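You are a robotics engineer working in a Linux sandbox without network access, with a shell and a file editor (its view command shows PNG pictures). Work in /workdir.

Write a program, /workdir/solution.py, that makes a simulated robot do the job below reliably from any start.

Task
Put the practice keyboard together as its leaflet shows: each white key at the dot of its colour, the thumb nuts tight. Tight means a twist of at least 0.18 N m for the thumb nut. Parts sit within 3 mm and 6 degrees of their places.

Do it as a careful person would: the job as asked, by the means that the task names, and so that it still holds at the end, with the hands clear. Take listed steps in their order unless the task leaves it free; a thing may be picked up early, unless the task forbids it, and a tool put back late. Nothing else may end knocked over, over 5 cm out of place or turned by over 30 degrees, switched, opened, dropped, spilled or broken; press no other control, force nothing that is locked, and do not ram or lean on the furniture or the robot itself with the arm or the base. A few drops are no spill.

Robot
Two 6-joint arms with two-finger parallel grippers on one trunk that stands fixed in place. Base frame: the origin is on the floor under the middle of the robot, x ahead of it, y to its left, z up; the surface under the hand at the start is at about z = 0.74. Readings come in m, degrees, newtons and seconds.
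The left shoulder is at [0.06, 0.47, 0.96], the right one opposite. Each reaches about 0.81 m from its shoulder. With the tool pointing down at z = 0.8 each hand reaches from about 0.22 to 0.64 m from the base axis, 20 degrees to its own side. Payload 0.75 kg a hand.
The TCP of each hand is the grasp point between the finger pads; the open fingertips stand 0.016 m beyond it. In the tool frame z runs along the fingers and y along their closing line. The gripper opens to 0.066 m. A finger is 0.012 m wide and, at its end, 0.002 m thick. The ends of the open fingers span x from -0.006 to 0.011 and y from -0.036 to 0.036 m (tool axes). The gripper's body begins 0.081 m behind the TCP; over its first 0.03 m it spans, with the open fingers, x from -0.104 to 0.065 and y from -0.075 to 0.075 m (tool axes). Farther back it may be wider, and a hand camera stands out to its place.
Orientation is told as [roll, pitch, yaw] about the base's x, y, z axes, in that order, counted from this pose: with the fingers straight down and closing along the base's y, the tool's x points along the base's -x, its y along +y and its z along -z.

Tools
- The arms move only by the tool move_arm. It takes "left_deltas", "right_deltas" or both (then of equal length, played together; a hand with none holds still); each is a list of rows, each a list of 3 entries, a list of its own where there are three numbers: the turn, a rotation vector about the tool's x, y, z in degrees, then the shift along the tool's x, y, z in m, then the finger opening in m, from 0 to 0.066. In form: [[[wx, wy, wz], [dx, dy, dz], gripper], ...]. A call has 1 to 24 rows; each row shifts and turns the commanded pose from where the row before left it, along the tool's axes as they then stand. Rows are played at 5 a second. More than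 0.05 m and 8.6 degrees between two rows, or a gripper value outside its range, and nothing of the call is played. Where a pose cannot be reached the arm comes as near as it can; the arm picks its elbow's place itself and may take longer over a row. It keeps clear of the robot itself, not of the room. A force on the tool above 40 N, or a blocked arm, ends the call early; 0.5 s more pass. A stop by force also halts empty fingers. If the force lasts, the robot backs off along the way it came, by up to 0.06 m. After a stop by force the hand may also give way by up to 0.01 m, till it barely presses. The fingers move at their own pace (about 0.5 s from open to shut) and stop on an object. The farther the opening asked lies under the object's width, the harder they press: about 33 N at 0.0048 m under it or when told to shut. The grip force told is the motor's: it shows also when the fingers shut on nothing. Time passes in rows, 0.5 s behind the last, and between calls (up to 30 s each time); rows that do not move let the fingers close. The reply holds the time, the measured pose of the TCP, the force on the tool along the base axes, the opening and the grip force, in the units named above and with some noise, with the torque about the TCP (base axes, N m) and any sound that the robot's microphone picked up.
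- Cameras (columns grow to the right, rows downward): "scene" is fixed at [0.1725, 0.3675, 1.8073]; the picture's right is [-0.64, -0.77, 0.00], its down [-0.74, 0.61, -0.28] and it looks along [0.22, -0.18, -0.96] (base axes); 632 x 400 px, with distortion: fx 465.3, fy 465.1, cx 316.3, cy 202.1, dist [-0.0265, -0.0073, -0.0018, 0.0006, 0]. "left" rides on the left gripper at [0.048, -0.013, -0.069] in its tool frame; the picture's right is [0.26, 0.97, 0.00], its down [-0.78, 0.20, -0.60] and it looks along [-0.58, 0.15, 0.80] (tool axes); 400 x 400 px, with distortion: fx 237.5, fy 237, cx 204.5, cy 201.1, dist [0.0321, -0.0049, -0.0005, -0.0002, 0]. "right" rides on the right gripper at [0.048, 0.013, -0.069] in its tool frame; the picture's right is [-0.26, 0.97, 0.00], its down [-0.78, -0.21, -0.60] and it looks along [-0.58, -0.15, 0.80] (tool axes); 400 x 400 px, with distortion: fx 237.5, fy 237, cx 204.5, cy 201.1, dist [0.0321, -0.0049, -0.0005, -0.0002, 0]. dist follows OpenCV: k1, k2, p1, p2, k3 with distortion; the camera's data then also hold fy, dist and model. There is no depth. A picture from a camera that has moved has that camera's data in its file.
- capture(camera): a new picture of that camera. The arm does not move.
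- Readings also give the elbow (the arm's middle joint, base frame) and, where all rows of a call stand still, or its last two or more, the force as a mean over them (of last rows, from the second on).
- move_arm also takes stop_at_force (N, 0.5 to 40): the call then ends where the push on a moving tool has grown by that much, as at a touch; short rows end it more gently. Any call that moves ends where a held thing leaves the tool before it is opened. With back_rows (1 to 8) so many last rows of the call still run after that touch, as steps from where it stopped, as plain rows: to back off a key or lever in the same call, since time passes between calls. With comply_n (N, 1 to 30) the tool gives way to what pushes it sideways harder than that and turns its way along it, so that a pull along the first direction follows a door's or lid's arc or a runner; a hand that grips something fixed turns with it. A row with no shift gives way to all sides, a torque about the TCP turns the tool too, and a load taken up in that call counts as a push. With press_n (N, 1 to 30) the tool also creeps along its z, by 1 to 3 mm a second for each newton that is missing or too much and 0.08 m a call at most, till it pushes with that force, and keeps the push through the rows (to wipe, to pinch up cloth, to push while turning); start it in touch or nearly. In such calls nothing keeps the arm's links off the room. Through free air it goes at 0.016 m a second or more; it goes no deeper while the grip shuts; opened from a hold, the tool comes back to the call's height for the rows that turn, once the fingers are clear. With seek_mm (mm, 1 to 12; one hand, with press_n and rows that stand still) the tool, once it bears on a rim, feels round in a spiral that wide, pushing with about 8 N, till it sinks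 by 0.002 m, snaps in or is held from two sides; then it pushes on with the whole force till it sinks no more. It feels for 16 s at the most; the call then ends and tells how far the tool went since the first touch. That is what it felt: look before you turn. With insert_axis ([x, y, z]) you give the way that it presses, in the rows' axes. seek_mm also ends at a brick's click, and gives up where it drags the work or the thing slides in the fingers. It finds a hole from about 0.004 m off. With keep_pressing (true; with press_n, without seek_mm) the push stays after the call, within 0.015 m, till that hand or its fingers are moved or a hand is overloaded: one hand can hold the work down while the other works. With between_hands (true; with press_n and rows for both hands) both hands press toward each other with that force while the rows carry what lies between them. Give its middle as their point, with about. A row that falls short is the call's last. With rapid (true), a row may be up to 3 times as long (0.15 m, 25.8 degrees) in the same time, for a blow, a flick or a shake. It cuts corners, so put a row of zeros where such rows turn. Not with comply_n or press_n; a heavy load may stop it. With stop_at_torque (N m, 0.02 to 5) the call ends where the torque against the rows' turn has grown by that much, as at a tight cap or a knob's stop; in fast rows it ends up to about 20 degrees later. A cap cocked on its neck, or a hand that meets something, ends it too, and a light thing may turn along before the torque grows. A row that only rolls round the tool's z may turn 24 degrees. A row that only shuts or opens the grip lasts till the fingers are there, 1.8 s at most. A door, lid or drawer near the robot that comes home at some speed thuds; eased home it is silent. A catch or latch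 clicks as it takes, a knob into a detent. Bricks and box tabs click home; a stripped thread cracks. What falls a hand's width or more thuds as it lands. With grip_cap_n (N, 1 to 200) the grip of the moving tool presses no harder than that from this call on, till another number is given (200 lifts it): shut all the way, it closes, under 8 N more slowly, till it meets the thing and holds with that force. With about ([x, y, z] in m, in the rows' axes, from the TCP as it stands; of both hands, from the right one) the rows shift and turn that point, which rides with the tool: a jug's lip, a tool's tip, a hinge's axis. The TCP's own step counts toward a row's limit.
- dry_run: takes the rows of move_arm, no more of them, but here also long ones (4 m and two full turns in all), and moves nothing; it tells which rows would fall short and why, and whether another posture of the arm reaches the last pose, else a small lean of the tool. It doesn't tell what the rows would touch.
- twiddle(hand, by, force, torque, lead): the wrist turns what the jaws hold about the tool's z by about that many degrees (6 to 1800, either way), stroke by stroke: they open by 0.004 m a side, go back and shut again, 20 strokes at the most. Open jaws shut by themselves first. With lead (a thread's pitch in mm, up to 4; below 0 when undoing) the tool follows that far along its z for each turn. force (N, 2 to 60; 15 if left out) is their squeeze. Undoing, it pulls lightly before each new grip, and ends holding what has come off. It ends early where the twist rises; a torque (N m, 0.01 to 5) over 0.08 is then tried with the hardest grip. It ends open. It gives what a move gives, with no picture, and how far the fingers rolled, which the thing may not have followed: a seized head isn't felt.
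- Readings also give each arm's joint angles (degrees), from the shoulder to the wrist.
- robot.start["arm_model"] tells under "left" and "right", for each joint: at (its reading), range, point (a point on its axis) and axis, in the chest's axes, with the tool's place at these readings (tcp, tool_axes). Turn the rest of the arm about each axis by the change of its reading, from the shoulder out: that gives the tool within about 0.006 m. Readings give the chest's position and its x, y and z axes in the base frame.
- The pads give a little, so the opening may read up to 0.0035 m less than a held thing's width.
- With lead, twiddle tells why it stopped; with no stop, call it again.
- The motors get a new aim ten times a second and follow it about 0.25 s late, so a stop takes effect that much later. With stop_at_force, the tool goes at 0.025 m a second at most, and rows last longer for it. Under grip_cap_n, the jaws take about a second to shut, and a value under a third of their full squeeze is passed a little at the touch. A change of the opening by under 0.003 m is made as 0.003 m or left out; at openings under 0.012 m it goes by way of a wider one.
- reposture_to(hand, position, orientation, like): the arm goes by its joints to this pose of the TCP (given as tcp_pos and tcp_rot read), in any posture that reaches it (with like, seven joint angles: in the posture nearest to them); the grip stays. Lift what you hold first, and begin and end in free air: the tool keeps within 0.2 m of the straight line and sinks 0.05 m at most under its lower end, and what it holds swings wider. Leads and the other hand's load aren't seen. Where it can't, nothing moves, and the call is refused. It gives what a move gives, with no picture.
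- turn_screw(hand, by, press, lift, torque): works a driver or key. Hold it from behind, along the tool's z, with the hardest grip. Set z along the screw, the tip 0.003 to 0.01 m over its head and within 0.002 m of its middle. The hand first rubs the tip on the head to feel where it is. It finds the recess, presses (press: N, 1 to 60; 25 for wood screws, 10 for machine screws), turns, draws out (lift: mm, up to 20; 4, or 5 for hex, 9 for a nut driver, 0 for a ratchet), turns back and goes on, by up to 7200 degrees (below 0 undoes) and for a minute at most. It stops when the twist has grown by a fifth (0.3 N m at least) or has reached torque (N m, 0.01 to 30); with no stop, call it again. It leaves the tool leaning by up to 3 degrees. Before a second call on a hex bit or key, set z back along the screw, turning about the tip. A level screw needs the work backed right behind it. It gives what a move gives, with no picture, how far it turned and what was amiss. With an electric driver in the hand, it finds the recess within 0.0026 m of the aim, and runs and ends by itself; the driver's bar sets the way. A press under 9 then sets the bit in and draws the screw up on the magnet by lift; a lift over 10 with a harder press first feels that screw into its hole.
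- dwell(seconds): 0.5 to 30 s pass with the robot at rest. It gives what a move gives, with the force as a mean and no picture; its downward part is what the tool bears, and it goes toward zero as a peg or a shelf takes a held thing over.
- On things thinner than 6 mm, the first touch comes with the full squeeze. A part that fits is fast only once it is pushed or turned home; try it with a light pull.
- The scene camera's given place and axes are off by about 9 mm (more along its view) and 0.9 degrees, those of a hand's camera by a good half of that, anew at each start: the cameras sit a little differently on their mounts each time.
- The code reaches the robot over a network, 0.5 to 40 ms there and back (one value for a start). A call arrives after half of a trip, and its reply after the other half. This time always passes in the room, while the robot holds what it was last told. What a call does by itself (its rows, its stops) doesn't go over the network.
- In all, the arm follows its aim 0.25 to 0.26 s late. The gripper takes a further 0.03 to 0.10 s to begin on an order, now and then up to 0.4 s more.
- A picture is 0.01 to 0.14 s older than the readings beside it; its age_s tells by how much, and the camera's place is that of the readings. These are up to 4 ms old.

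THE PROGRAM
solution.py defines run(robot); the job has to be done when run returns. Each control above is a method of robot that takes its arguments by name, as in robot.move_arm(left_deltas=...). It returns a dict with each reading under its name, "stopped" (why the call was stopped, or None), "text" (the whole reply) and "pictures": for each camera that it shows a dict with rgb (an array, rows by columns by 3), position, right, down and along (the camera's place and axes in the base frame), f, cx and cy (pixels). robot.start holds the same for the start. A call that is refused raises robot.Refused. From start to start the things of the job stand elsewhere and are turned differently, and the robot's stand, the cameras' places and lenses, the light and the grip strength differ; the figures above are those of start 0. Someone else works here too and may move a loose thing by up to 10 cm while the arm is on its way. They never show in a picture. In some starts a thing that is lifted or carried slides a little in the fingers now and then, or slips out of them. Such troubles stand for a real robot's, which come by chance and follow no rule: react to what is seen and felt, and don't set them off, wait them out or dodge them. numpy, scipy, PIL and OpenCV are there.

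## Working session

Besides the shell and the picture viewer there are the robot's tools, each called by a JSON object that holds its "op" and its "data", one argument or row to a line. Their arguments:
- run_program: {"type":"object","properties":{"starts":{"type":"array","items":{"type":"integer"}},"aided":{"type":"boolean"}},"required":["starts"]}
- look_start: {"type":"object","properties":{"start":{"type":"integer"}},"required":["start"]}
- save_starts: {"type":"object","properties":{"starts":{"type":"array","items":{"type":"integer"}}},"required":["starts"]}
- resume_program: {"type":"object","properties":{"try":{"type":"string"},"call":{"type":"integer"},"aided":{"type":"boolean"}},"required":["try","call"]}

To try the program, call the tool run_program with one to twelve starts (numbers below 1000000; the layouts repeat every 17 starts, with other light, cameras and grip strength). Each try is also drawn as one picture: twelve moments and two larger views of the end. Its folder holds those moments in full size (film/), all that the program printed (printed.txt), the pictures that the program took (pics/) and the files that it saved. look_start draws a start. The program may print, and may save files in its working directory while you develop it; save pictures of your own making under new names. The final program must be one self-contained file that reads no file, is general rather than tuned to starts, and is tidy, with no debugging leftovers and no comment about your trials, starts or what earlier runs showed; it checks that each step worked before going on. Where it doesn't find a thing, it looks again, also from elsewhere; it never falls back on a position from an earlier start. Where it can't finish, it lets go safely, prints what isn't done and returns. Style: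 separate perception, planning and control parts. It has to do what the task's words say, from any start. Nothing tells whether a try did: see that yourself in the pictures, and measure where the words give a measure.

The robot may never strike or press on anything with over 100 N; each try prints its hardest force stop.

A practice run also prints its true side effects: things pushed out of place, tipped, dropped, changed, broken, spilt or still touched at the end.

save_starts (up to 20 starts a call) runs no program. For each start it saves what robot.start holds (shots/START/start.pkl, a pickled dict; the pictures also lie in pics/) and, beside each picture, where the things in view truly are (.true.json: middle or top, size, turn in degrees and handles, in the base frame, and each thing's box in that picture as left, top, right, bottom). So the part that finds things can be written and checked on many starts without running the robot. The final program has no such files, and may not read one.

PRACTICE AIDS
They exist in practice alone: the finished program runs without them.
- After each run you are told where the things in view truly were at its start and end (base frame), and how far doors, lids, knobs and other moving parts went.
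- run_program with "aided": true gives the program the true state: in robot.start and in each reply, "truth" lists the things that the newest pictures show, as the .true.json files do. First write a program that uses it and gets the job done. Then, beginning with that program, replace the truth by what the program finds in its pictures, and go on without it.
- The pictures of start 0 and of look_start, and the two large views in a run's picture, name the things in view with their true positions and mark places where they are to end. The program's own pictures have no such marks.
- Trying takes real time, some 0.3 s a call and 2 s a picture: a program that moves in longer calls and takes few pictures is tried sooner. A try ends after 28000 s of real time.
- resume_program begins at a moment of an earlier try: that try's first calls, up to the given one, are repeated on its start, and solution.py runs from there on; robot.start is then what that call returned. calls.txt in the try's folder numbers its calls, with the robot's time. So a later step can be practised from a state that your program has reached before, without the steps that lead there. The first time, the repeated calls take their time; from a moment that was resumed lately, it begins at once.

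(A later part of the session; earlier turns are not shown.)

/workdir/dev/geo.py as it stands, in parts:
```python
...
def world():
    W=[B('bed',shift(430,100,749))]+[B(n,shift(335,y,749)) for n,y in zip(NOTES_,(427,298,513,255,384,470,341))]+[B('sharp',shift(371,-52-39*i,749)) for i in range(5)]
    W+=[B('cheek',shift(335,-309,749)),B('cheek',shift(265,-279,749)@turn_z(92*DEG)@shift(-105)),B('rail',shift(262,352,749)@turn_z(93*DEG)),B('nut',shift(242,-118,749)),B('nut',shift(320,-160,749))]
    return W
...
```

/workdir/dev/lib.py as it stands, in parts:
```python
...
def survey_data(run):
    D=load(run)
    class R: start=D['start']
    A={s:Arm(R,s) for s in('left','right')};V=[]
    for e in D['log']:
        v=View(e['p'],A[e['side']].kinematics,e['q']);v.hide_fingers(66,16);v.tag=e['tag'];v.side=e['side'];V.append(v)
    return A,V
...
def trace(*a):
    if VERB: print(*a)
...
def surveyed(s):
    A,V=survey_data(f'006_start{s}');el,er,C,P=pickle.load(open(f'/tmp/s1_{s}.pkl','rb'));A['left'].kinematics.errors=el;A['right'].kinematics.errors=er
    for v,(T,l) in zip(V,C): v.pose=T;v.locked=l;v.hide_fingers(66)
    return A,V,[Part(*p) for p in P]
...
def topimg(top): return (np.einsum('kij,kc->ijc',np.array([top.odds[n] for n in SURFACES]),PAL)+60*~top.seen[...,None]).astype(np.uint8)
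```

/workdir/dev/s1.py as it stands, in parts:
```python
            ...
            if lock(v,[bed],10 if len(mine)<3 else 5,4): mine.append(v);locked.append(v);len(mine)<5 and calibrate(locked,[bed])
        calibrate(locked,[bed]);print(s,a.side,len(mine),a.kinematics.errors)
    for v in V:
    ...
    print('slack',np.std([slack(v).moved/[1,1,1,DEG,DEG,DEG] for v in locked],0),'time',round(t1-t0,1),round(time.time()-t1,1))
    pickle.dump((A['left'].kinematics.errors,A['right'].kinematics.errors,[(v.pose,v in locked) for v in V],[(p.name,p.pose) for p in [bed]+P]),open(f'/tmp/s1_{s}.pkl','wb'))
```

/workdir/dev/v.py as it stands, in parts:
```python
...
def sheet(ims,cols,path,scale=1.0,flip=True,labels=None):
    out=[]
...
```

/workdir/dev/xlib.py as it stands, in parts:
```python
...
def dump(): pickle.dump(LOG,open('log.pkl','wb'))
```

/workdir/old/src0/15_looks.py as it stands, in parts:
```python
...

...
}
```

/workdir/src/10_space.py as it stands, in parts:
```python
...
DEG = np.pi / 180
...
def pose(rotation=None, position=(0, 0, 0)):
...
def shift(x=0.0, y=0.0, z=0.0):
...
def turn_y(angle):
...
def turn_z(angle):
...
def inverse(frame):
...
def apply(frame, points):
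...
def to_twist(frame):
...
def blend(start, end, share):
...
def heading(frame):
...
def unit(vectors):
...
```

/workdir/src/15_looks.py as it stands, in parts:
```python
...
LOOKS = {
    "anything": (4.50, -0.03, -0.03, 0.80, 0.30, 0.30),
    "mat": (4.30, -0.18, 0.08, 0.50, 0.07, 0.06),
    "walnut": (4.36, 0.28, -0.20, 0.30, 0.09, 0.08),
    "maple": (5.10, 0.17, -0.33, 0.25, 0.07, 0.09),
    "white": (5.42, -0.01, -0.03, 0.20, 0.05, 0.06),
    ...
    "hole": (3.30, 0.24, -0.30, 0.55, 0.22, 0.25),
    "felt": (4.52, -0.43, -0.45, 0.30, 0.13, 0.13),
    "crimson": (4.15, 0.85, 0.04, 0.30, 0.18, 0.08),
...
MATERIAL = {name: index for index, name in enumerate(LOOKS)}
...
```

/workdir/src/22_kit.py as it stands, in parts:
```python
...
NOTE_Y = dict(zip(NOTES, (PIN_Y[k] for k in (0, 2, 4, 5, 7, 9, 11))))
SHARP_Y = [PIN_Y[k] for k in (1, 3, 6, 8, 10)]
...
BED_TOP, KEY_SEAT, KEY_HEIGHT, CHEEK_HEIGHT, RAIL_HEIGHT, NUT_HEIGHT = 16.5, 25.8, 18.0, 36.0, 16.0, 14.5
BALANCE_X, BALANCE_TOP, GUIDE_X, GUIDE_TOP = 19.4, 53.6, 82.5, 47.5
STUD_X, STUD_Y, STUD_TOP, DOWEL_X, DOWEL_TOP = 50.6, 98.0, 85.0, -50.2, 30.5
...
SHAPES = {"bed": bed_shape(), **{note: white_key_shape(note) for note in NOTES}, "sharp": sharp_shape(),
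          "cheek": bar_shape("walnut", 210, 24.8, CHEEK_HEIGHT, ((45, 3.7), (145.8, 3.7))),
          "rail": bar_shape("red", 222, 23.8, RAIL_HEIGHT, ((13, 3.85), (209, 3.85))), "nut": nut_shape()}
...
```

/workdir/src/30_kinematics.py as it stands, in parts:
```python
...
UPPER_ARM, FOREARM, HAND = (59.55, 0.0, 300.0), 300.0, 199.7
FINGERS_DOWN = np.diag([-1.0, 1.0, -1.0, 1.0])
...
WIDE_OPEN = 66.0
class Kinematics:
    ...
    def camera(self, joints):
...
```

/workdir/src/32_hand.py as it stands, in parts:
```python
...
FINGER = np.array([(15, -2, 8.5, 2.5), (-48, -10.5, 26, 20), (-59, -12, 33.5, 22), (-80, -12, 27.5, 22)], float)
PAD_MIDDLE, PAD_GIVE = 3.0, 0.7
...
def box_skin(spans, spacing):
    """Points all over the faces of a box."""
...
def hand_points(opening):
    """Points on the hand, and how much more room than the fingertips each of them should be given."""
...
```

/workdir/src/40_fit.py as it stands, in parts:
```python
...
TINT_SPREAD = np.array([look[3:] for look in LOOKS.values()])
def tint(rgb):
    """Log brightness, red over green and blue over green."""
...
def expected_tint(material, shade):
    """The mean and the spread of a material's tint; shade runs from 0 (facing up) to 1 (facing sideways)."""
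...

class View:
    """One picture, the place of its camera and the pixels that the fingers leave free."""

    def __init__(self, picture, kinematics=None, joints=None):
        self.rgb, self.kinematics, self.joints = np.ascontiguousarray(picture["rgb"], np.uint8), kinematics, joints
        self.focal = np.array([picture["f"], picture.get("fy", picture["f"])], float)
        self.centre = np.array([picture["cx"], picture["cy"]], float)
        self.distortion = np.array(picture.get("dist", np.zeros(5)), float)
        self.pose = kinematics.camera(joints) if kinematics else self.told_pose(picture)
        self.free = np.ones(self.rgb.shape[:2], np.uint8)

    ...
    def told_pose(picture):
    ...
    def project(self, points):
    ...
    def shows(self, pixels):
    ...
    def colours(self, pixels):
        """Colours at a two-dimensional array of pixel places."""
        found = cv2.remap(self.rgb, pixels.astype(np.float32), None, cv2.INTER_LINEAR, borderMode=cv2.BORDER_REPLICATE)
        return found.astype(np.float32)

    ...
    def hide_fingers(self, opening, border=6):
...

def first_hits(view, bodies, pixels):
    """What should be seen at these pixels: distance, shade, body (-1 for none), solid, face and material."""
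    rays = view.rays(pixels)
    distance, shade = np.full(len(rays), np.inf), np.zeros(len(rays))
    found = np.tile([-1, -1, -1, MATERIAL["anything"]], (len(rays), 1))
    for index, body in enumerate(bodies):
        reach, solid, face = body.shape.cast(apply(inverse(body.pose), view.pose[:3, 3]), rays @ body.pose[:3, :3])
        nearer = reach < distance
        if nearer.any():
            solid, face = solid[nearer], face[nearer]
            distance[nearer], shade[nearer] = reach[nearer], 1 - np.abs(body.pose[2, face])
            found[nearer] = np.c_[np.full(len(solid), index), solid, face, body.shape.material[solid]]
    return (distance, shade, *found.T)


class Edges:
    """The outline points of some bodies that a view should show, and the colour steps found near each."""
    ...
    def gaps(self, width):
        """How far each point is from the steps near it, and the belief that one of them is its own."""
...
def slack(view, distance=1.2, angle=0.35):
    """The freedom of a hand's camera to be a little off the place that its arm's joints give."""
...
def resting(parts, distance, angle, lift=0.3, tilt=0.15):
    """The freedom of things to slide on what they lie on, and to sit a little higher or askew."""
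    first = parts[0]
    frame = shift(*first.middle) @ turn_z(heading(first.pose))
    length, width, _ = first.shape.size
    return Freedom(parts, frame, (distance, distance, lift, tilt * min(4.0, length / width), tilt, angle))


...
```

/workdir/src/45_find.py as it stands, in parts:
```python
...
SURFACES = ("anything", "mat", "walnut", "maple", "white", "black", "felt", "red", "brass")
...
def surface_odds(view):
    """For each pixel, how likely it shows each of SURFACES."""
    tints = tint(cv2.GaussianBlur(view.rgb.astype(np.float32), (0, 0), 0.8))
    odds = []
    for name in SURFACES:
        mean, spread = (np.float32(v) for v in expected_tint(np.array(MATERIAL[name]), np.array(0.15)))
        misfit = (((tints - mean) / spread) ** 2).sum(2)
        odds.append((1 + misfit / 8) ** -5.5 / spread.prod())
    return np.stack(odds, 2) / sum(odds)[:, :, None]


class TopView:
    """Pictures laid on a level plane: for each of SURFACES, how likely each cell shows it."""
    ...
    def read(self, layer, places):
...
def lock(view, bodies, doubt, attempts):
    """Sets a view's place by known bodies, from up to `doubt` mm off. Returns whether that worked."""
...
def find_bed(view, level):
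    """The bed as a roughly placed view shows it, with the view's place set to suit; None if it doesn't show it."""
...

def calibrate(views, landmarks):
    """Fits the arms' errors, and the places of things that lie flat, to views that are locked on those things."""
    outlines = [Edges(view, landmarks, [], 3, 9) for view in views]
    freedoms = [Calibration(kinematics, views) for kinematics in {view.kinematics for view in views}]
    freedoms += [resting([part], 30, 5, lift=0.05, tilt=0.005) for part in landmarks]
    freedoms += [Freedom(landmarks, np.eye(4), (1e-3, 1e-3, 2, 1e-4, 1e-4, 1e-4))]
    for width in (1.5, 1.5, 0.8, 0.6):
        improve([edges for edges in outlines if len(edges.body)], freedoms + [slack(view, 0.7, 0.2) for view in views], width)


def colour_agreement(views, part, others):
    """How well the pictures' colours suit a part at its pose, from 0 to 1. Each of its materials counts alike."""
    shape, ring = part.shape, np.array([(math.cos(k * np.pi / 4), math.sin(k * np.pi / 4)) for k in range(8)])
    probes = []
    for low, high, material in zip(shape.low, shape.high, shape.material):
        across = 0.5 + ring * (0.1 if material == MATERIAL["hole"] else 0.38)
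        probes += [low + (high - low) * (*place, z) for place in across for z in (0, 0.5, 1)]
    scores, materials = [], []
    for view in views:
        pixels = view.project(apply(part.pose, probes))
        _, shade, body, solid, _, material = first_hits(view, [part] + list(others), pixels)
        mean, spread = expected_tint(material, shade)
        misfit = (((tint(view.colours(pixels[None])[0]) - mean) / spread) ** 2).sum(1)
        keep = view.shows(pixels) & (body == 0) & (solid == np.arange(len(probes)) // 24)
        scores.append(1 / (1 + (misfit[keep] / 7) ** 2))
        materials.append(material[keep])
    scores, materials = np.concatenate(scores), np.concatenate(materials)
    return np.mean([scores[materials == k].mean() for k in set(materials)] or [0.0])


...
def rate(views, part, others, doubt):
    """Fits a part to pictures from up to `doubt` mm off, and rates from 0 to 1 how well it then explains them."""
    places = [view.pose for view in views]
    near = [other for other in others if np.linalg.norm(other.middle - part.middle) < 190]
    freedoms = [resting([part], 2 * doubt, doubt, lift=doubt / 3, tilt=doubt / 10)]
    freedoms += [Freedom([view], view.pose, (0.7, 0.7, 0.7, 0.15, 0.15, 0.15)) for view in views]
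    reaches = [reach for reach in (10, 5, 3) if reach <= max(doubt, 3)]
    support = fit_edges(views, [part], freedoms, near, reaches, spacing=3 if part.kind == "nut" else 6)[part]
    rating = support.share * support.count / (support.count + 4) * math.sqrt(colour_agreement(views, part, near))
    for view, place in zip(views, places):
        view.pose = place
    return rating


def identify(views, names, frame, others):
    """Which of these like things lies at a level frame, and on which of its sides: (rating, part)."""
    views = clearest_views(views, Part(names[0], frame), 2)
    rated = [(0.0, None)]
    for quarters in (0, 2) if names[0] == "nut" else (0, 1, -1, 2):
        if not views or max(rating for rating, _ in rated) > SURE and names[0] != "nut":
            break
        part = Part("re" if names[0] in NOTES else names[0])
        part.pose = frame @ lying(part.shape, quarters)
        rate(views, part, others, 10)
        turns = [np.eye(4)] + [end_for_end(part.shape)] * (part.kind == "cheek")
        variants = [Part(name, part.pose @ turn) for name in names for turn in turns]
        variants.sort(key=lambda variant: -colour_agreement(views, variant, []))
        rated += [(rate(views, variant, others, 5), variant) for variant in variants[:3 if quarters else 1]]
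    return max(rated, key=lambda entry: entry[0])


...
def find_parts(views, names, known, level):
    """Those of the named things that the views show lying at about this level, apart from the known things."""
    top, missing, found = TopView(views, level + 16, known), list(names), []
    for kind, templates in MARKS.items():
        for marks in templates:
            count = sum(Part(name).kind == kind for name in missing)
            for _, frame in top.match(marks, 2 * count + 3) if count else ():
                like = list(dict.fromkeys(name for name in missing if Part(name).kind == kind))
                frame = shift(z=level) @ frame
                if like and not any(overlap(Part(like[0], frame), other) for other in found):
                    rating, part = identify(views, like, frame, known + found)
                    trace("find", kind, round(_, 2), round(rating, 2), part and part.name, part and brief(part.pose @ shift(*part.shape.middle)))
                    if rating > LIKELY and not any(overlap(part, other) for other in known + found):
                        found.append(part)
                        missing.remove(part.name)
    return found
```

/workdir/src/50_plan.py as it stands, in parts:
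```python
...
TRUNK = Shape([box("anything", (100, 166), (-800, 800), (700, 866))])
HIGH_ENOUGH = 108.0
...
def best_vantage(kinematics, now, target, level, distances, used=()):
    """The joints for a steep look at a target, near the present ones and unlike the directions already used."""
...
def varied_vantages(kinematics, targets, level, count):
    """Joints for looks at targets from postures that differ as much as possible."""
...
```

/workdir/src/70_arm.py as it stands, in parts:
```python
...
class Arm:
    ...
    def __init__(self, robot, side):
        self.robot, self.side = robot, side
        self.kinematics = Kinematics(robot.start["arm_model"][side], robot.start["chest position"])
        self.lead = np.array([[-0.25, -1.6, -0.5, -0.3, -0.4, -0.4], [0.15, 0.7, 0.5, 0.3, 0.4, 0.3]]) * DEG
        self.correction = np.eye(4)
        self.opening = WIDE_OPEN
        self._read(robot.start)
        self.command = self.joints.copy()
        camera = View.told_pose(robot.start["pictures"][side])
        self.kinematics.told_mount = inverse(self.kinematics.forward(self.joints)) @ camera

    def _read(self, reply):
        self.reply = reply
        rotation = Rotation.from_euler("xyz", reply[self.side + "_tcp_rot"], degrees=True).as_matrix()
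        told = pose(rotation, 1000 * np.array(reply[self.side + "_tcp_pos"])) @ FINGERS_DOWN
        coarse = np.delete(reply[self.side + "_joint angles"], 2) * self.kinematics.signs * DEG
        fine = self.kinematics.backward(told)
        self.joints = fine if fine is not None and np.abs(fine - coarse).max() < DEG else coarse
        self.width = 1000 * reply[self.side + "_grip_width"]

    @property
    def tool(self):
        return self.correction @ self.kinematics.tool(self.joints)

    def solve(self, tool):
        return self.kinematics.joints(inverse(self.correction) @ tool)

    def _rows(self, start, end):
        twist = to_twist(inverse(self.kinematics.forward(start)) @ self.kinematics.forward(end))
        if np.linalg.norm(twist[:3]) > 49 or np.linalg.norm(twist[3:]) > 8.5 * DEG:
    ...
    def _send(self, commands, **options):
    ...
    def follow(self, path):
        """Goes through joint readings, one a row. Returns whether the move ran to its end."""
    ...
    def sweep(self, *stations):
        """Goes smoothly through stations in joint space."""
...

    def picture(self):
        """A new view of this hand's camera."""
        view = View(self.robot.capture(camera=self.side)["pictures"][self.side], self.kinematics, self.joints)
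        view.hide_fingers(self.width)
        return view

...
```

```bash
cd /workdir
python3 - <<'E'
s=open('src/40_fit.py').read()
s=s.replace('''class View:
''','''def tint_misfit(tints, material, shade):
    """How far tints are from a material's, in squared spreads. Glare and over-exposure wash a colour out."""
    mean, spread = (np.float32(value) for value in expected_tint(material, shade))
    excess = tints[..., :1] - mean[..., :1]
    chroma = tints[..., 1:] - mean[..., 1:] * np.exp(-np.maximum(excess, 0))
    return (excess[..., 0] / spread[..., 0]) ** 2 + ((chroma / spread[..., 1:]) ** 2).sum(-1)


class View:
''')
s=s.replace('''    def __init__(self, picture, kinematics=None, joints=None):
        self.rgb, self.kinematics, self.joints = np.ascontiguousarray(picture["rgb"], np.uint8), kinematics, joints
''','''    def __init__(self, picture, kinematics, joints, gain):
        self.rgb, self.gain = np.ascontiguousarray(picture["rgb"], np.uint8), gain
        self.kinematics, self.joints = kinematics, joints
''').replace('kinematics.camera(joints) if kinematics else self.told_pose(picture)','kinematics.camera(joints)')
s=s.replace('return found.astype(np.float32)','return found * self.gain')
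s=s.replace('''

def first_hits(''','''
    def finger_colour(self):
        """The grey fingers' colour, relative to its green: the camera's colour cast."""
        self.hide_fingers(WIDE_OPEN, 0)
        inside = cv2.erode(1 - self.free, np.ones((15, 15), np.uint8)) > 0
        colours = cv2.blur(self.rgb.astype(np.float32), (5, 5))[inside] + 0.5
        colours = colours[colours[:, 1] <= np.percentile(colours[:, 1], 75)]
        return np.median(colours / colours[:, 1:2], 0)


def first_hits(''',1)
s=s.replace('tilt * min(4.0, length / width)','tilt * min(2.5, length / width)')
open('src/40_fit.py','w').write(s)
s=open('src/45_find.py').read()
s=s.replace('view.rgb.astype(np.float32), (0, 0)','view.rgb * view.gain, (0, 0)')
s=s.replace('''    odds = []
    for name in SURFACES:
        mean, spread = (np.float32(v) for v in expected_tint(np.array(MATERIAL[name]), np.array(0.15)))
        misfit = (((tints - mean) / spread) ** 2).sum(2)
        odds.append((1 + misfit / 8) ** -5.5 / spread.prod())
''','''    odds = [(1 + tint_misfit(tints, np.array(material), np.array(0.15)) / 8) ** -5.5 / float(TINT_SPREAD[material].prod())
            for material in map(MATERIAL.get, SURFACES)]
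''')
s=s.replace('''def colour_agreement(''','''def felt_brightness(views, bed):
    """How much brighter than usual the bed's front felt is in these views."""
    points = apply(bed.pose, box_skin(((-68, -52), (-76, 76), (19.5, 19.5)), 8))
    tints = [tint(view.colours(view.project(points)[None]))[0, view.shows(view.project(points)), 0] for view in views]
    return math.exp(np.median(np.r_[np.concatenate(tints) - LOOKS["felt"][0], 0]))


def colour_agreement(''')
s=s.replace('''        mean, spread = expected_tint(material, shade)
        misfit = (((tint(view.colours(pixels[None])[0]) - mean) / spread) ** 2).sum(1)
''','''        misfit = tint_misfit(tint(view.colours(pixels[None])[0]), material, shade)
''')
s=s.replace('''    for quarters in (0, 2) if names[0] == "nut" else (0, 1, -1, 2):
''','''    for quarters in {"nut": (0, 2), "cheek": (0, 1), "rail": (0, 1)}.get(names[0], (0, 1, -1, 2)):
''').replace('tilt=doubt / 10','tilt=doubt / 15')
open('src/45_find.py','w').write(s)
E
cat > src/48_bench.py <<'E'

class Bench:
    """What is known about the things on the table."""

    def __init__(self):
        self.bed, self.loose, self.fitted = None, [], []
        self.mat = np.zeros((0, 2))

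    @property
    def level(self):
        """The height of the mat."""
        return self.bed.pose[2, 3] if self.bed else TABLE + MAT_THICKNESS

    @property
    def things(self):
        return [self.bed] * bool(self.bed) + self.fitted + self.loose

    def apart_from(self, *parts):
        return [thing for thing in self.things if thing not in parts]

    def missing(self):
        names = [step.name for step in STEPS]
        for part in self.fitted + self.loose:
            names.remove(part.name)
        return names

    def outline_mat(self, views):
        """Finds the mat's four corners."""
        top = TopView(views, self.level, self.things)
        blue = cv2.morphologyEx(np.uint8(top.odds["mat"] > 0.5), cv2.MORPH_OPEN, np.ones((4, 4), np.uint8))
        covered = blue.copy()
        for thing in self.things:
            cells = (apply(thing.pose, thing.shape.corners)[:, 1::-1] - top.CORNER[::-1]) / top.CELL
            cv2.polylines(covered, [cv2.convexHull(np.int32(cells))], True, 1, 12)
        labels = cv2.connectedComponents(covered)[1]
        corner = np.int32((apply(self.bed.pose, self.bed.shape.corners[0])[:2] - top.CORNER) / top.CELL)
        cells = np.argwhere((labels == labels[tuple(corner)]) & (blue > 0))
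        if len(cells):
            self.mat = cv2.boxPoints(cv2.minAreaRect(np.float32(cells))) * top.CELL + top.CORNER

    def inside_mat(self, points):
        """How far points lie inside the mat's edge."""
        inward = unit(self.mat.mean(0) - (self.mat + np.roll(self.mat, 1, 0)) / 2)
        return (points[..., :2] @ inward.T - (self.mat * inward).sum(1)).min(-1)

E
cat >> src/22_kit.py <<'E'

# A step of the leaflet: the part, its seat in the bed's frame, and the pins (x, y, top) that it goes on to.
Step = collections.namedtuple("Step", "name seat pins")


def key_step(name, y, hole_x):
    return Step(name, shift(BALANCE_X - hole_x, y, KEY_SEAT), ((BALANCE_X, y, BALANCE_TOP), (GUIDE_X, y, GUIDE_TOP)))


STUDS = ((STUD_X, STUD_Y, STUD_TOP), (STUD_X, -STUD_Y, STUD_TOP))
RAIL_SEAT = BED_TOP + CHEEK_HEIGHT
STEPS = ([key_step(note, y, 114.25) for note, y in NOTE_Y.items()]
         + [key_step("sharp", y, 67.7) for y in SHARP_Y]
         + [Step("cheek", shift(DOWEL_X - 45, stud[1], BED_TOP), (stud, (DOWEL_X, stud[1], DOWEL_TOP))) for stud in STUDS]
         + [Step("rail", shift(STUD_X, -111, RAIL_SEAT) @ turn_z(np.pi / 2), STUDS)]
         + [Step("nut", shift(*stud[:2], RAIL_SEAT + RAIL_HEIGHT), (stud,)) for stud in STUDS])
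TABLE, MAT_THICKNESS = 740.0, 9.0

E
cat >> src/50_plan.py <<'E'

def room(points, things, floor, spare=0.0):
    """The least distance from points, less what each should have to spare, to things, the table and the trunk."""
    spare = np.broadcast_to(spare, len(points))
    least = (np.minimum(points[:, 2] - floor, TRUNK.gaps(points)) - spare).min()
    for thing in things:
        local = apply(inverse(thing.pose), points)
        near = (np.abs(local - thing.shape.middle) < thing.shape.size / 2 + 16).all(1)
        if near.any():
            least = min(least, (thing.shape.gaps(local[near]) - spare[near]).min())
    return least


def hand_room(tool, opening, things, floor):
    points, spare = hand_points(round(opening))
    return room(apply(tool, points), things, floor, spare)


def raised(kinematics, joints, height):
    """Joints that hold the hand so much higher, drawn in toward the shoulder as far as that needs."""
    tool = shift(z=height) @ kinematics.tool(joints)
    inward = unit((kinematics.shoulder - apply(tool, (0, 0, -HAND))) * (1, 1, 0))
    options = (kinematics.joints(shift(*inward * draw) @ tool) for draw in range(0, 200, 10))
    return next((option for option in options if option is not None), joints)


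def way_over(kinematics, start, end, load, ceiling):
    """Stations in joint space between two postures that keep the hand, and its load's points, above a ceiling."""
    points = np.vstack([hand_points(WIDE_OPEN)[0][::3], load])

    def lack(joints):
        spots = apply(kinematics.tool(joints), points)
        return (np.where(spots[:, 0] < 185, TRUNK.bounds[1, 2] + 15, ceiling) - spots[:, 2]).max()

    for extra in range(0, 150, 15):
        stations = [raised(kinematics, joints, max(lack(joints) + extra, 0)) for joints in (start, end)]
        if max(lack(joints) for joints in np.linspace(*stations, 12)) < 6:
            break
    return stations + [end]

E
cat > src/55_grasp.py <<'E'

# ======================================================================
# Planning: grasps, and which hand takes a part where
# ======================================================================

# The tool's pose in the part's frame, the width between the pads, and what speaks against the grasp at a seat.
Grasp = collections.namedtuple("Grasp", "tool width cost")
LEANS = (-30, -15, 0, 12, 24, 35)


def tool_at(x, y, tip, lean, turn):
    """The tool with its fingertips' lowest corner at height `tip`, its wrist leaning by `lean` degrees toward -x."""
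    tip += 5 * abs(math.sin(lean * DEG))
    return shift(x, y, tip) @ turn_y(-lean * DEG) @ turn_z(turn) @ FINGERS_DOWN @ shift(-PAD_MIDDLE, 0, -FINGER[0, 0])


@functools.lru_cache(maxsize=None)
def grasps(name):
    """The ways to hold an upright part. Those are cheap that lie near its middle and let the camera see a hole."""
    shape = SHAPES[name]
    if name == "nut":
        return [Grasp(turn_z(turn * DEG) @ shift(z=FINGER[0, 0] + 4.5) @ FINGERS_DOWN, 24, 0.0) for turn in range(0, 360, 20)]
    holes = ((shape.low + shape.high) / 2)[shape.material == MATERIAL["hole"], 0]
    places, width, tip = {"sharp": ((15, 36, 99, 145), 12.5, 8), "cheek": ((70, 88, 108, 128, 175), 24.8, 22),
                          "rail": ((60, 85, 111, 137, 162), 23.8, 4)}.get(name, ((62, 82, 132, 145, 190), 13, 8))
    found = []
    for x, lean, side in itertools.product(places, LEANS, (1, -1)):
        ahead = side * (holes - x) * math.cos(lean * DEG)
        blind = not ((ahead > 14) & (ahead < 44)).any()
        cost = 3 * blind + ((x - shape.middle[0]) / 60) ** 2 + (side * lean - 20) ** 2 / 2500
        found.append(Grasp(tool_at(x, 0, tip, lean, np.pi * (side > 0)), width, cost))
    return sorted(found, key=lambda grasp: grasp.cost)


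def stretch(kinematics, tool):
    """What speaks against a tool pose near the end of an arm's reach; infinite where it can't work there."""
    if any(kinematics.joints(shift(z=height) @ tool, margin) is None for height, margin in ((0, 2.5), (45, 0.5))):
        return np.inf
    return (max(0.0, np.linalg.norm(apply(tool, (0, 0, -HAND)) - kinematics.shoulder) - 560) / 30) ** 2


def grasp_costs(kinematics, name, place, things, floor, gap):
    """What speaks against each grasp of a part at this place, with the fingers `gap` off it; infinite if it can't be."""
    costs = []
    for grasp in grasps(name):
        cost = stretch(kinematics, place @ grasp.tool)
        if cost < np.inf:
            clear = hand_room(place @ grasp.tool, grasp.width + 2 * gap, things, floor)
            cost += np.inf if clear < -0.5 else max(0.0, 3 - clear) / 3
        costs.append(cost)
    return np.array(costs)


def release_pose(bench, step):
    """Where a part is let go: as near its seat as fingers can take it that have to stay above the white keys."""
    drop = {"cheek": 6.5, "rail": 0.0, "nut": 14.0}.get(step.name, 11.5)
    return bench.bed.pose @ shift(z=drop) @ step.seat

E
python3 - <<'E'
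s=open('/workdir/src/70_arm.py').read()
s=s.replace('''@ camera

    def _read''','''@ camera
        cast = View(robot.start["pictures"][side], self.kinematics, self.joints, None).finger_colour()
        self.gain = np.float32((1, 1, 0.96) / cast)
        self.held, self.hold = None, None

    def _read''')
a=s.index('    def picture(')
s=s[:a]+'''    def glide(self, tool, step=12.0):
        """Goes straight to a tool pose, in rows of about `step` mm that get shorter toward the end."""
        start = self.tool
        twist = to_twist(inverse(start) @ tool)
        count = int(max(np.linalg.norm(twist[:3]) / step, np.linalg.norm(twist[3:]) / (4 * DEG)) * 1.4) + 1
        path = [self.solve(blend(start, tool, 1 - (1 - k / count) ** 1.6)) for k in range(1, count + 1)]
        return all(joints is not None for joints in path) and self.follow(path)

    def miss(self, tool, point):
        """How far a point of the tool's frame is from where it would be at this tool pose, and the turn about z to it."""
        turn = to_twist(tool @ inverse(self.tool))[5]
        return np.r_[apply(tool, point) - apply(self.tool, point), turn]

    def trim(self, tool, point, tolerance, angle, tries=6):
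        """Brings a point of the tool's frame over its aim, and the heading right, by the wrist's finer joints alone."""
        for _ in range(tries):
            miss = self.miss(tool, point)[[0, 1, 3]]
            if math.hypot(*miss[:2]) < tolerance and abs(miss[2]) < angle * DEG:
                return True
            nudged = [self.correction @ self.kinematics.tool(self.joints + nudge) for nudge in 1e-3 * np.eye(6)[3:]]
            effects = np.array([self.miss(option, point)[[0, 1, 3]] * (1, 1, 120) for option in nudged]) / 1e-3
            steps = np.linalg.solve(effects @ effects.T + 400 * np.eye(3), effects @ (miss * (1, 1, 120)))
            self.follow([self.joints + np.r_[0, 0, 0, np.clip(0.85 * steps, -2 * DEG, 2 * DEG)]])
        return False

    def grip(self, opening, rows=3):
        self.opening = float(np.clip(opening, 0, WIDE_OPEN))
        self._send([self.command] * rows)

    def travel(self, joints, ceiling):
        """Goes to a far posture, over everything that is lower than the ceiling."""
        load = apply(self.hold, self.held.shape.corners) if self.held else np.zeros((0, 3))
        self.correction = np.eye(4)
        return self.sweep(*way_over(self.kinematics, self.joints, joints, load, ceiling))

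    def picture(self):
        """A new view of this hand's camera."""
        view = View(self.robot.capture(camera=self.side)["pictures"][self.side], self.kinematics, self.joints, self.gain)
        view.pose = self.correction @ view.pose
        view.hide_fingers(self.width)
        return view

    def trust(self, view):
        """Takes the hand to be where the fit of its newest view says."""
        self.correction = view.pose @ inverse(self.kinematics.camera(view.joints))

'''+s[s.index('    @property\n    def parked'):]
open('/workdir/src/70_arm.py','w').write(s)
E
cat > src/75_look.py <<'E'

# ======================================================================
# Control: looking around
# ======================================================================

class Trouble(Exception):
    """A step didn't work out as it should."""


class Lookout:
    """Takes the hands to where they are needed, one at a time, and keeps the bench up to date from their cameras."""

    def __init__(self, arms, bench):
        self.arms, self.bench = arms, bench

    def park(self, arm):
        if np.abs(arm.joints - arm.parked).max() > 8 * DEG:
            arm.travel(arm.parked, self.bench.level + HIGH_ENOUGH)

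    def send(self, arm, joints):
        """Takes one arm to a posture, with the other out of its way."""
        for other in self.arms:
            if other is not arm:
                self.park(other)
        if joints is None or not arm.travel(joints, self.bench.level + HIGH_ENOUGH):
            raise Trouble(f"the {arm.side} arm did not get through")

    def look_at(self, arm, target, distances, used=()):
        """A view of a target from a good place; None if the arm has none."""
        directions = [unit(target - view.pose[:3, 3]) for view in used]
        joints, _ = best_vantage(arm.kinematics, arm.joints, np.array(target), self.bench.level, distances, directions)
        if joints is None:
            return None
        arm.opening = WIDE_OPEN
        self.send(arm, joints)
        return arm.picture()

    def scan(self, arm, offset=0):
        """Views of the arm's half of the table."""
        side = np.sign(arm.kinematics.shoulder[1])
        rows = [(x, side * (y - offset), self.bench.level)
                for k, y in enumerate((560, 400, 230, 60)[side < 0:]) for x in (320, 510)[::(-1) ** k]]
        return [view for view in (self.look_at(arm, target, (270,)) for target in rows) if view]

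    def survey(self):
        """Finds the bed, learns each arm's errors from many looks at it, and finds the parts."""
        bench, views, locked = self.bench, [], []
        for arm in self.arms:
            views += self.scan(arm)
        for arm in self.arms[::-1]:
            views += self._study_bed(arm, views, locked)
        for view in views:
            view.pose = view.pose if view in locked else view.kinematics.camera(view.joints)
            view.hide_fingers(WIDE_OPEN, 9)
        bench.loose = find_parts(views, bench.missing(), bench.things, bench.level)
        self._refine(views, locked)
        bench.loose += find_parts(views, bench.missing(), bench.things, bench.level)
        bench.outline_mat(views)

    def _first_lock(self, views):
        """One of these views that shows the bed well, set in the bed's world."""
        for view in sorted(views, key=lambda view: -surface_odds(view)[..., SURFACES.index("walnut")].sum())[:6]:
            view.hide_fingers(WIDE_OPEN, 16)
            bed = find_bed(view, self.bench.level)
            if bed:
                self.bench.bed = self.bench.bed or bed
                view.pose = self.bench.bed.pose @ inverse(bed.pose) @ view.pose
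                return view
        return None

    def _study_bed(self, arm, earlier, locked):
        """Takes varied views of the bed and calibrates the arm on them. Adds those that show the bed to `locked`."""
        bench, side = self.bench, np.sign(arm.kinematics.shoulder[1])
        for other in [None] + self.arms:
            if not bench.bed:
                self._first_lock(self.scan(other, 85) if other else earlier)
        if not bench.bed:
            raise Trouble("the key bed is nowhere to be seen")
        target = apply(bench.bed.pose, (-25, 0, BED_TOP))
        target[1] = side * max(side * target[1] + 25, -50)
        views = []
        for joints in varied_vantages(arm.kinematics, [target], bench.level, 8)[::-1 if arm.joints[5] > 0 else 1]:
            self.send(arm, joints)
            views.append(arm.picture())
        waiting = [view for view in views + earlier if view.kinematics is arm.kinematics]
        own = [self._first_lock(waiting)]
        if own[0] is None:
            raise Trouble(f"the {arm.side} camera does not find the key bed")
        waiting.remove(own[0])
        arm.gain /= felt_brightness(own, bench.bed)
        calibrate(locked + own, [bench.bed])
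        while waiting:
            view = min(waiting, key=lambda view: min(np.abs(view.joints - known.joints).sum() for known in own))
            waiting.remove(view)
            view.pose = arm.kinematics.camera(view.joints)
            view.hide_fingers(WIDE_OPEN, 16)
            if lock(view, [bench.bed], 10 if len(own) < 4 else 5, 4):
                own.append(view)
                if len(own) < 5:
                    calibrate(locked + own, [bench.bed])
        locked += own
        calibrate(locked, [bench.bed])
        arm.gain /= felt_brightness(own, bench.bed)
        trace("calibrated", arm.side, len(own), arm.kinematics.errors.round(2), arm.gain.round(2))
        return views

    def _refine(self, views, locked):
        """Calibrates once more, with the parts that lie flat on the mat as further landmarks."""
        bench = self.bench
        flat = [part for part in bench.loose if part.pose[2, 2] > 0.997 and abs(apply(part.pose, part.shape.middle * (1, 0, 0))[2] - bench.level) < 4]
        for part in flat:
            middle = part.shape.middle * (1, 1, 0)
            part.pose = shift(*part.middle[:2], bench.level) @ turn_z(heading(part.pose)) @ shift(*-middle)
        landmarks = [bench.bed] + flat
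        for reach in (6, 3):
            calibrate(views, landmarks, reach)
        for view in views:
            view.hide_fingers(WIDE_OPEN)
        trace("refined", [arm.kinematics.errors.round(2) for arm in self.arms], np.std([slack(v).moved / [1, 1, 1, DEG, DEG, DEG] for v in views], 0).round(2))

E
python3 - <<'E'
s=open('/workdir/src/45_find.py').read()
s=s.replace('def calibrate(views, landmarks):','def calibrate(views, landmarks, reach=3):').replace('Edges(view, landmarks, [], 3, 9)','Edges(view, landmarks, [], reach, 9)').replace('for width in (1.5, 1.5, 0.8, 0.6):','for width in np.array([0.5, 0.5, 0.3, 0.2]) * reach:')
s=s.replace('''    top, missing, found = TopView(views, level + 16, known), list(names), []
''','''    if not names:
        return []
    top, missing, found = TopView(views, level + 16, known), list(names), []
''')
open('/workdir/src/45_find.py','w').write(s)
s=open('/workdir/dev/lib.py').read().replace("e['q']);v.hide","e['q'],A[e['side']].gain);v.hide");open('/workdir/dev/lib.py','w').write(s)
E
(python3 dev/s1.py 0 1 2 > /tmp/o1 2>&1 & python3 dev/s1.py 4 7 11 > /tmp/o2 2>&1; wait; cat /tmp/o1 /tmp/o2 | grep -v '^[0-9]* [lr]')
```

```text
18 bed -3,-1,2/-0; re -1,-1,1/-0; do -1,0,1/-0; la -1,-1,-0/-0; mi 0,-1,0/-1; sol -1,-1,1/-0; si -1,-1,1/-0; fa -1,-1,1/-0; sharp -5,-2,2/0; sharp -5,-1,2/-0; sharp -4,-2,1/-0; sharp -7,-2,2/-0; sharp -4,-1,0/-0; cheek -8,-1,1/-1; cheek -7,-2,0/-1; rail -3,1,-3/-1; nut[ 282. -161.  760.]; nut[299.  -5. 759.]
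slack [0.28 0.33 0.31 0.07 0.09 0.07] time 3.7 6.4
11 bed -3,-4,2/-1; la 0,-4,2/-1; sharp -4,-6,3/-1; sharp -5,-5,4/-1; sharp -6,-5,3/-1; sharp -7,-5,4/-1; sharp -6,-6,2/-1; cheek -10,-2,2/-1; rail -2,-1,-1/0; nut[ 315. -188.  762.]; nut[325. -76. 763.]
slack [0.29 0.37 0.34 0.12 0.1  0.08] time 4.6 15.5
17 bed 4,-3,-2/-0; do 6,-1,-2/0; la 6,-2,-2/-0; mi 5,-4,-2/-0; re 4,-3,-2/-1; sol 5,-3,-2/-1; fa 4,-2,-2/-1; si 5,-2,-2/-0; sharp 2,-3,-1/-0; sharp 2,-3,-1/-1; sharp 3,-3,-9/-0 T177; sharp 1,-4,0/-0; sharp 3,-3,-1/-0; cheek 1,-3,-1/-1; rail 3,-1,-4/-0; nut[ 387. -289.  758.]; nut[ 437. -129.  756.]
slack [0.27 0.23 0.31 0.07 0.08 0.06] time 5.7 7.8
18 bed 5,2,-0/1; la 4,3,-2/0; fa 4,2,-2/0; mi 4,3,-2/0; do 3,4,-2/1; si 4,3,-2/1; sol 4,2,-2/0; re 4,3,-1/0; sharp 7,3,1/0; sharp 6,3,0/1; sharp 7,3,0/1; sharp 7,2,1/1; sharp 6,2,-0/1; cheek 8,2,-0/1; cheek 8,2,-0/1; rail 3,1,-4/180 T15; nut[ 323. -230.  757.]; nut[ 296. -378.  758.]
slack [0.3  0.41 0.28 0.09 0.08 0.08] time 4.3 6.7
12 bed 1,4,0/0; la -0,5,2/1; fa 1,5,1/0 T7; sol -1,5,1/0; do -0,5,2/1; si -0,6,1/1; re 0,5,1/1; mi 1,2,2/0; cheek 48,-128,-8/-179; rail -1,4,2/-180; nut[ 350. -206.  756.]; nut[ 406. -226.  759.]
slack [0.36 0.39 0.44 0.12 0.11 0.09] time 4.5 8.4
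18 bed -2,-3,-0/-0; do 1,-1,0/-0; re 1,-3,-0/-0; si 1,-3,-1/-0; la 1,-3,-2/-0; sol 1,-4,-2/-0; fa -0,-3,-1/-0; mi -3,-1,5/-176 T87; sharp -3,-4,0/-0; sharp -2,-4,0/-0; sharp -2,-4,-1/0; sharp -3,-4,2/0; sharp -2,-4,1/-0; cheek -4,-2,1/-0; cheek -4,-4,-1/-1; rail -0,1,-2/0; nut[ 257. -193.  758.]; nut[ 262. -345.  760.]
slack [0.26 0.39 0.39 0.1  0.09 0.07] time 5.0 9.1
```

```bash
cd /workdir
python3 - <<'E'
s=open('src/45_find.py').read()
a=s.index('def felt_brightness');b=s.index('def colour_agreement')
s=s[:a]+'''def colour_excess(views, bed):
    """By what factor each colour channel shows the bed's felt and wood too strongly."""
    excess = []
    for material, x, z in (("felt", (-68, -52), 19.5), ("walnut", (-30, -14), BED_TOP)):
        points = apply(bed.pose, box_skin((x, (-76, 76), (z, z)), 8))
        tints = [tint(view.colours(view.project(points)[None]))[0, view.shows(view.project(points))] for view in views]
        excess.append(np.median(np.vstack(tints + [LOOKS[material][:3]]), 0) - LOOKS[material][:3])
    _, red, blue = np.mean(excess, 0)
    return np.exp(excess[0][0] + np.array([red, 0, blue]) - (red + blue) / 3)


'''+s[b:]
open('src/45_find.py','w').write(s)
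s=open('src/75_look.py').read().replace('felt_brightness','colour_excess');open('src/75_look.py','w').write(s)
s=open('src/15_looks.py').read().replace('"felt": (4.52, -0.43, -0.45','"felt": (4.55, -0.41, -0.43');open('src/15_looks.py','w').write(s)
s=open('dev/s1.py').read().replace("print(s,a.side,len(mine),a.kinematics.errors)","a.gain/=colour_excess(mine,bed);a.gain/=colour_excess(mine,bed);print(s,a.side,len(mine),a.gain)").replace("pickle.dump((A","pickle.dump(([a.gain for a in A.values()],A");open('dev/s1.py','w').write(s)
s=open('dev/lib.py').read().replace("el,er,C,P=","(A['left'].gain[:],A['right'].gain[:]),el,er,C,P=");open('dev/lib.py','w').write(s)
E
(VERB=1 python3 dev/s1.py 1 > /tmp/o1 2>&1 & VERB=1 python3 dev/s1.py 7 > /tmp/o2 2>&1; wait; cat /tmp/o1 /tmp/o2 | cut -c1-200)
cat > /tmp/a.py <<'E'
import sys; sys.path.insert(0,'dev')
from lib import *
ims=[]
for s in map(int,sys.argv[1:]):
    A,V,P=surveyed(s);ims.append(topimg(TopView(V,765,P[:1])))
sheet(ims,2,'pics/a.png')
E
python3 /tmp/a.py 1 7
```

```text
1 left 12 [1.27 0.95 0.83]
1 right 11 [0.93 0.92 0.93]
find key 0.93 0.79 la (440.3 466.5 760.3 | -1.2 -0.3 -0.8)
find key 0.88 0.56 re (634.4 370.6 758.1 | -179.5 0.2 -107.1)
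find key 0.87 0.76 si (439.7 336.9 758.8 | -0.6 -0.1 -0.7)
find key 0.87 0.81 sol (439.5 379.6 759.8 | -1.7 -0.1 -0.8)
find key 0.85 0.67 do (440.1 423.9 759.8 | -0.3 -0.3 -0.7)
find key 0.84 0.53 mi (481.8 517.6 760.2 | -0.3 0.3 169.9)
find key 0.84 0.6 fa (440.1 300.2 759.8 | -179.3 -0.4 -0.8)
find sharp 0.92 0.74 sharp (447.8 -95.7 766.6 | 0.6 -0.1 -0.7)
find sharp 0.91 0.73 sharp (446.2 -213.2 766.9 | -1.5 -0.0 -1.1)
find sharp 0.91 0.76 sharp (510.6 -58.2 766.2 | 0.0 -0.1 -8.4)
find sharp 0.9 0.7 sharp (446.6 -174.4 766.4 | 0.6 -0.3 -0.9)
find sharp 0.89 0.69 sharp (483.3 -138.8 764.5 | -0.1 -0.1 172.9)
find cheek 0.85 0.82 cheek (300.9 -322.3 769.0 | 0.6 -0.2 -4.9)
find cheek 0.72 0.82 cheek (431.1 -261.1 769.6 | 0.3 -0.3 -0.9)
find rail 0.98 0.72 rail (262.9 238.2 756.4 | -0.9 0.4 86.1)
find nut 0.98 0.71 nut (315.2 -187.8 761.5 | 0.2 -0.0 -0.2)
find nut 0.97 0.73 nut (325.2 -76.5 761.9 | 179.8 0.0 -6.1)
18 bed -3,-4,2/-1; la 0,-4,2/-1; re 194,73,0/-107 T180; si -0,-4,1/-1; sol -0,-4,2/-1; do 0,-3,2/-1; mi 2,2,2/-4; fa 0,45,2/-1 T179; sharp -5,-5,4/-1; sharp -7,-5,4/-1; sharp -4,-6,3/-1; sharp -6,-5,3
slack [0.29 0.36 0.34 0.12 0.1  0.08] time 4.5 6.6
7 left 12 [0.81 0.83 0.85]
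7 right 12 [0.64 0.63 0.61]
find key 0.94 0.67 fa (556.5 181.2 759.1 | -7.3 0.2 -1.6)
find key 0.94 0.79 sol (559.0 310.5 759.1 | 1.0 0.2 -1.6)
find key 0.93 0.76 re (557.4 223.8 758.5 | 0.7 -0.1 -1.3)
find key 0.93 0.81 si (558.0 267.9 759.3 | -1.3 0.3 -1.2)
find key 0.93 0.77 la (561.6 395.6 759.7 | 0.4 0.7 -1.2)
find key 0.93 0.75 do (560.8 353.1 759.5 | -1.5 0.1 -1.2)
find key 0.91 0.64 mi (563.6 436.2 760.0 | 0.9 0.5 -1.8)
find sharp 0.85 0.46 sharp (677.3 352.7 767.3 | 178.8 0.1 20.4)
find sharp 0.84 0.26 sharp (679.9 -363.5 755.4 | -90.7 0.1 -3.9)
find sharp 0.84 0.34 sharp (194.1 349.5 769.4 | 179.9 -0.2 -40.9)
find sharp 0.84 0.67 sharp (560.7 -283.5 764.8 | 0.0 0.7 -0.9)
find sharp 0.84 0.45 sharp (189.7 363.4 763.8 | 179.3 0.3 42.1)
find sharp 0.83 0.42 sharp (193.1 370.5 761.1 | -178.4 0.3 36.2)
find sharp 0.83 0.38 sharp (184.6 213.4 759.4 | -179.1 -0.1 60.1)
find sharp 0.83 0.34 sharp (183.3 128.5 753.9 | -90.4 0.1 48.5)
find sharp 0.83 0.41 sharp (186.7 143.6 751.9 | -90.3 -0.0 31.7)
find sharp 0.83 0.39 sharp (188.2 219.9 763.1 | 180.0 0.1 -60.7)
find sharp 0.83 0.48 sharp (204.6 154.3 762.9 | -178.9 0.0 -4.4)
find sharp 0.83 0.33 sharp (184.4 242.5 756.3 | -90.5 0.2 39.9)
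find sharp 0.82 0.4 sharp (674.1 313.3 761.9 | 179.8 -0.3 31.3)
find cheek 0.87 0.8 cheek (546.4 -384.1 763.9 | 1.0 0.0 -1.1)
find cheek 0.78 0.49 cheek (584.9 -515.3 759.7 | 2.9 -0.3 178.4)
find cheek 0.77 0.52 cheek (599.7 -514.8 760.7 | 2.7 0.6 179.4)
find rail 0.97 0.75 rail (347.9 364.7 759.2 | -0.0 0.1 82.4)
find nut 0.98 0.69 nut (406.1 -226.1 759.2 | 0.4 -0.1 0.1)
find nut 0.97 0.71 nut (349.8 -205.8 755.9 | -0.1 -0.1 92.1)
14 bed 1,4,0/0; fa 1,5,1/0 T7; sol -1,5,1/0; re 0,5,1/1; si -0,6,1/1; la -0,5,2/1; do -0,5,2/1; mi 1,2,2/0; sharp 5,4,2/1; cheek 6,4,-3/1; cheek 60,-127,-6/-179; rail -1,4,2/0; nut[ 406. -226.  759.];
slack [0.36 0.39 0.44 0.12 0.11 0.09] time 4.3 8.2
```

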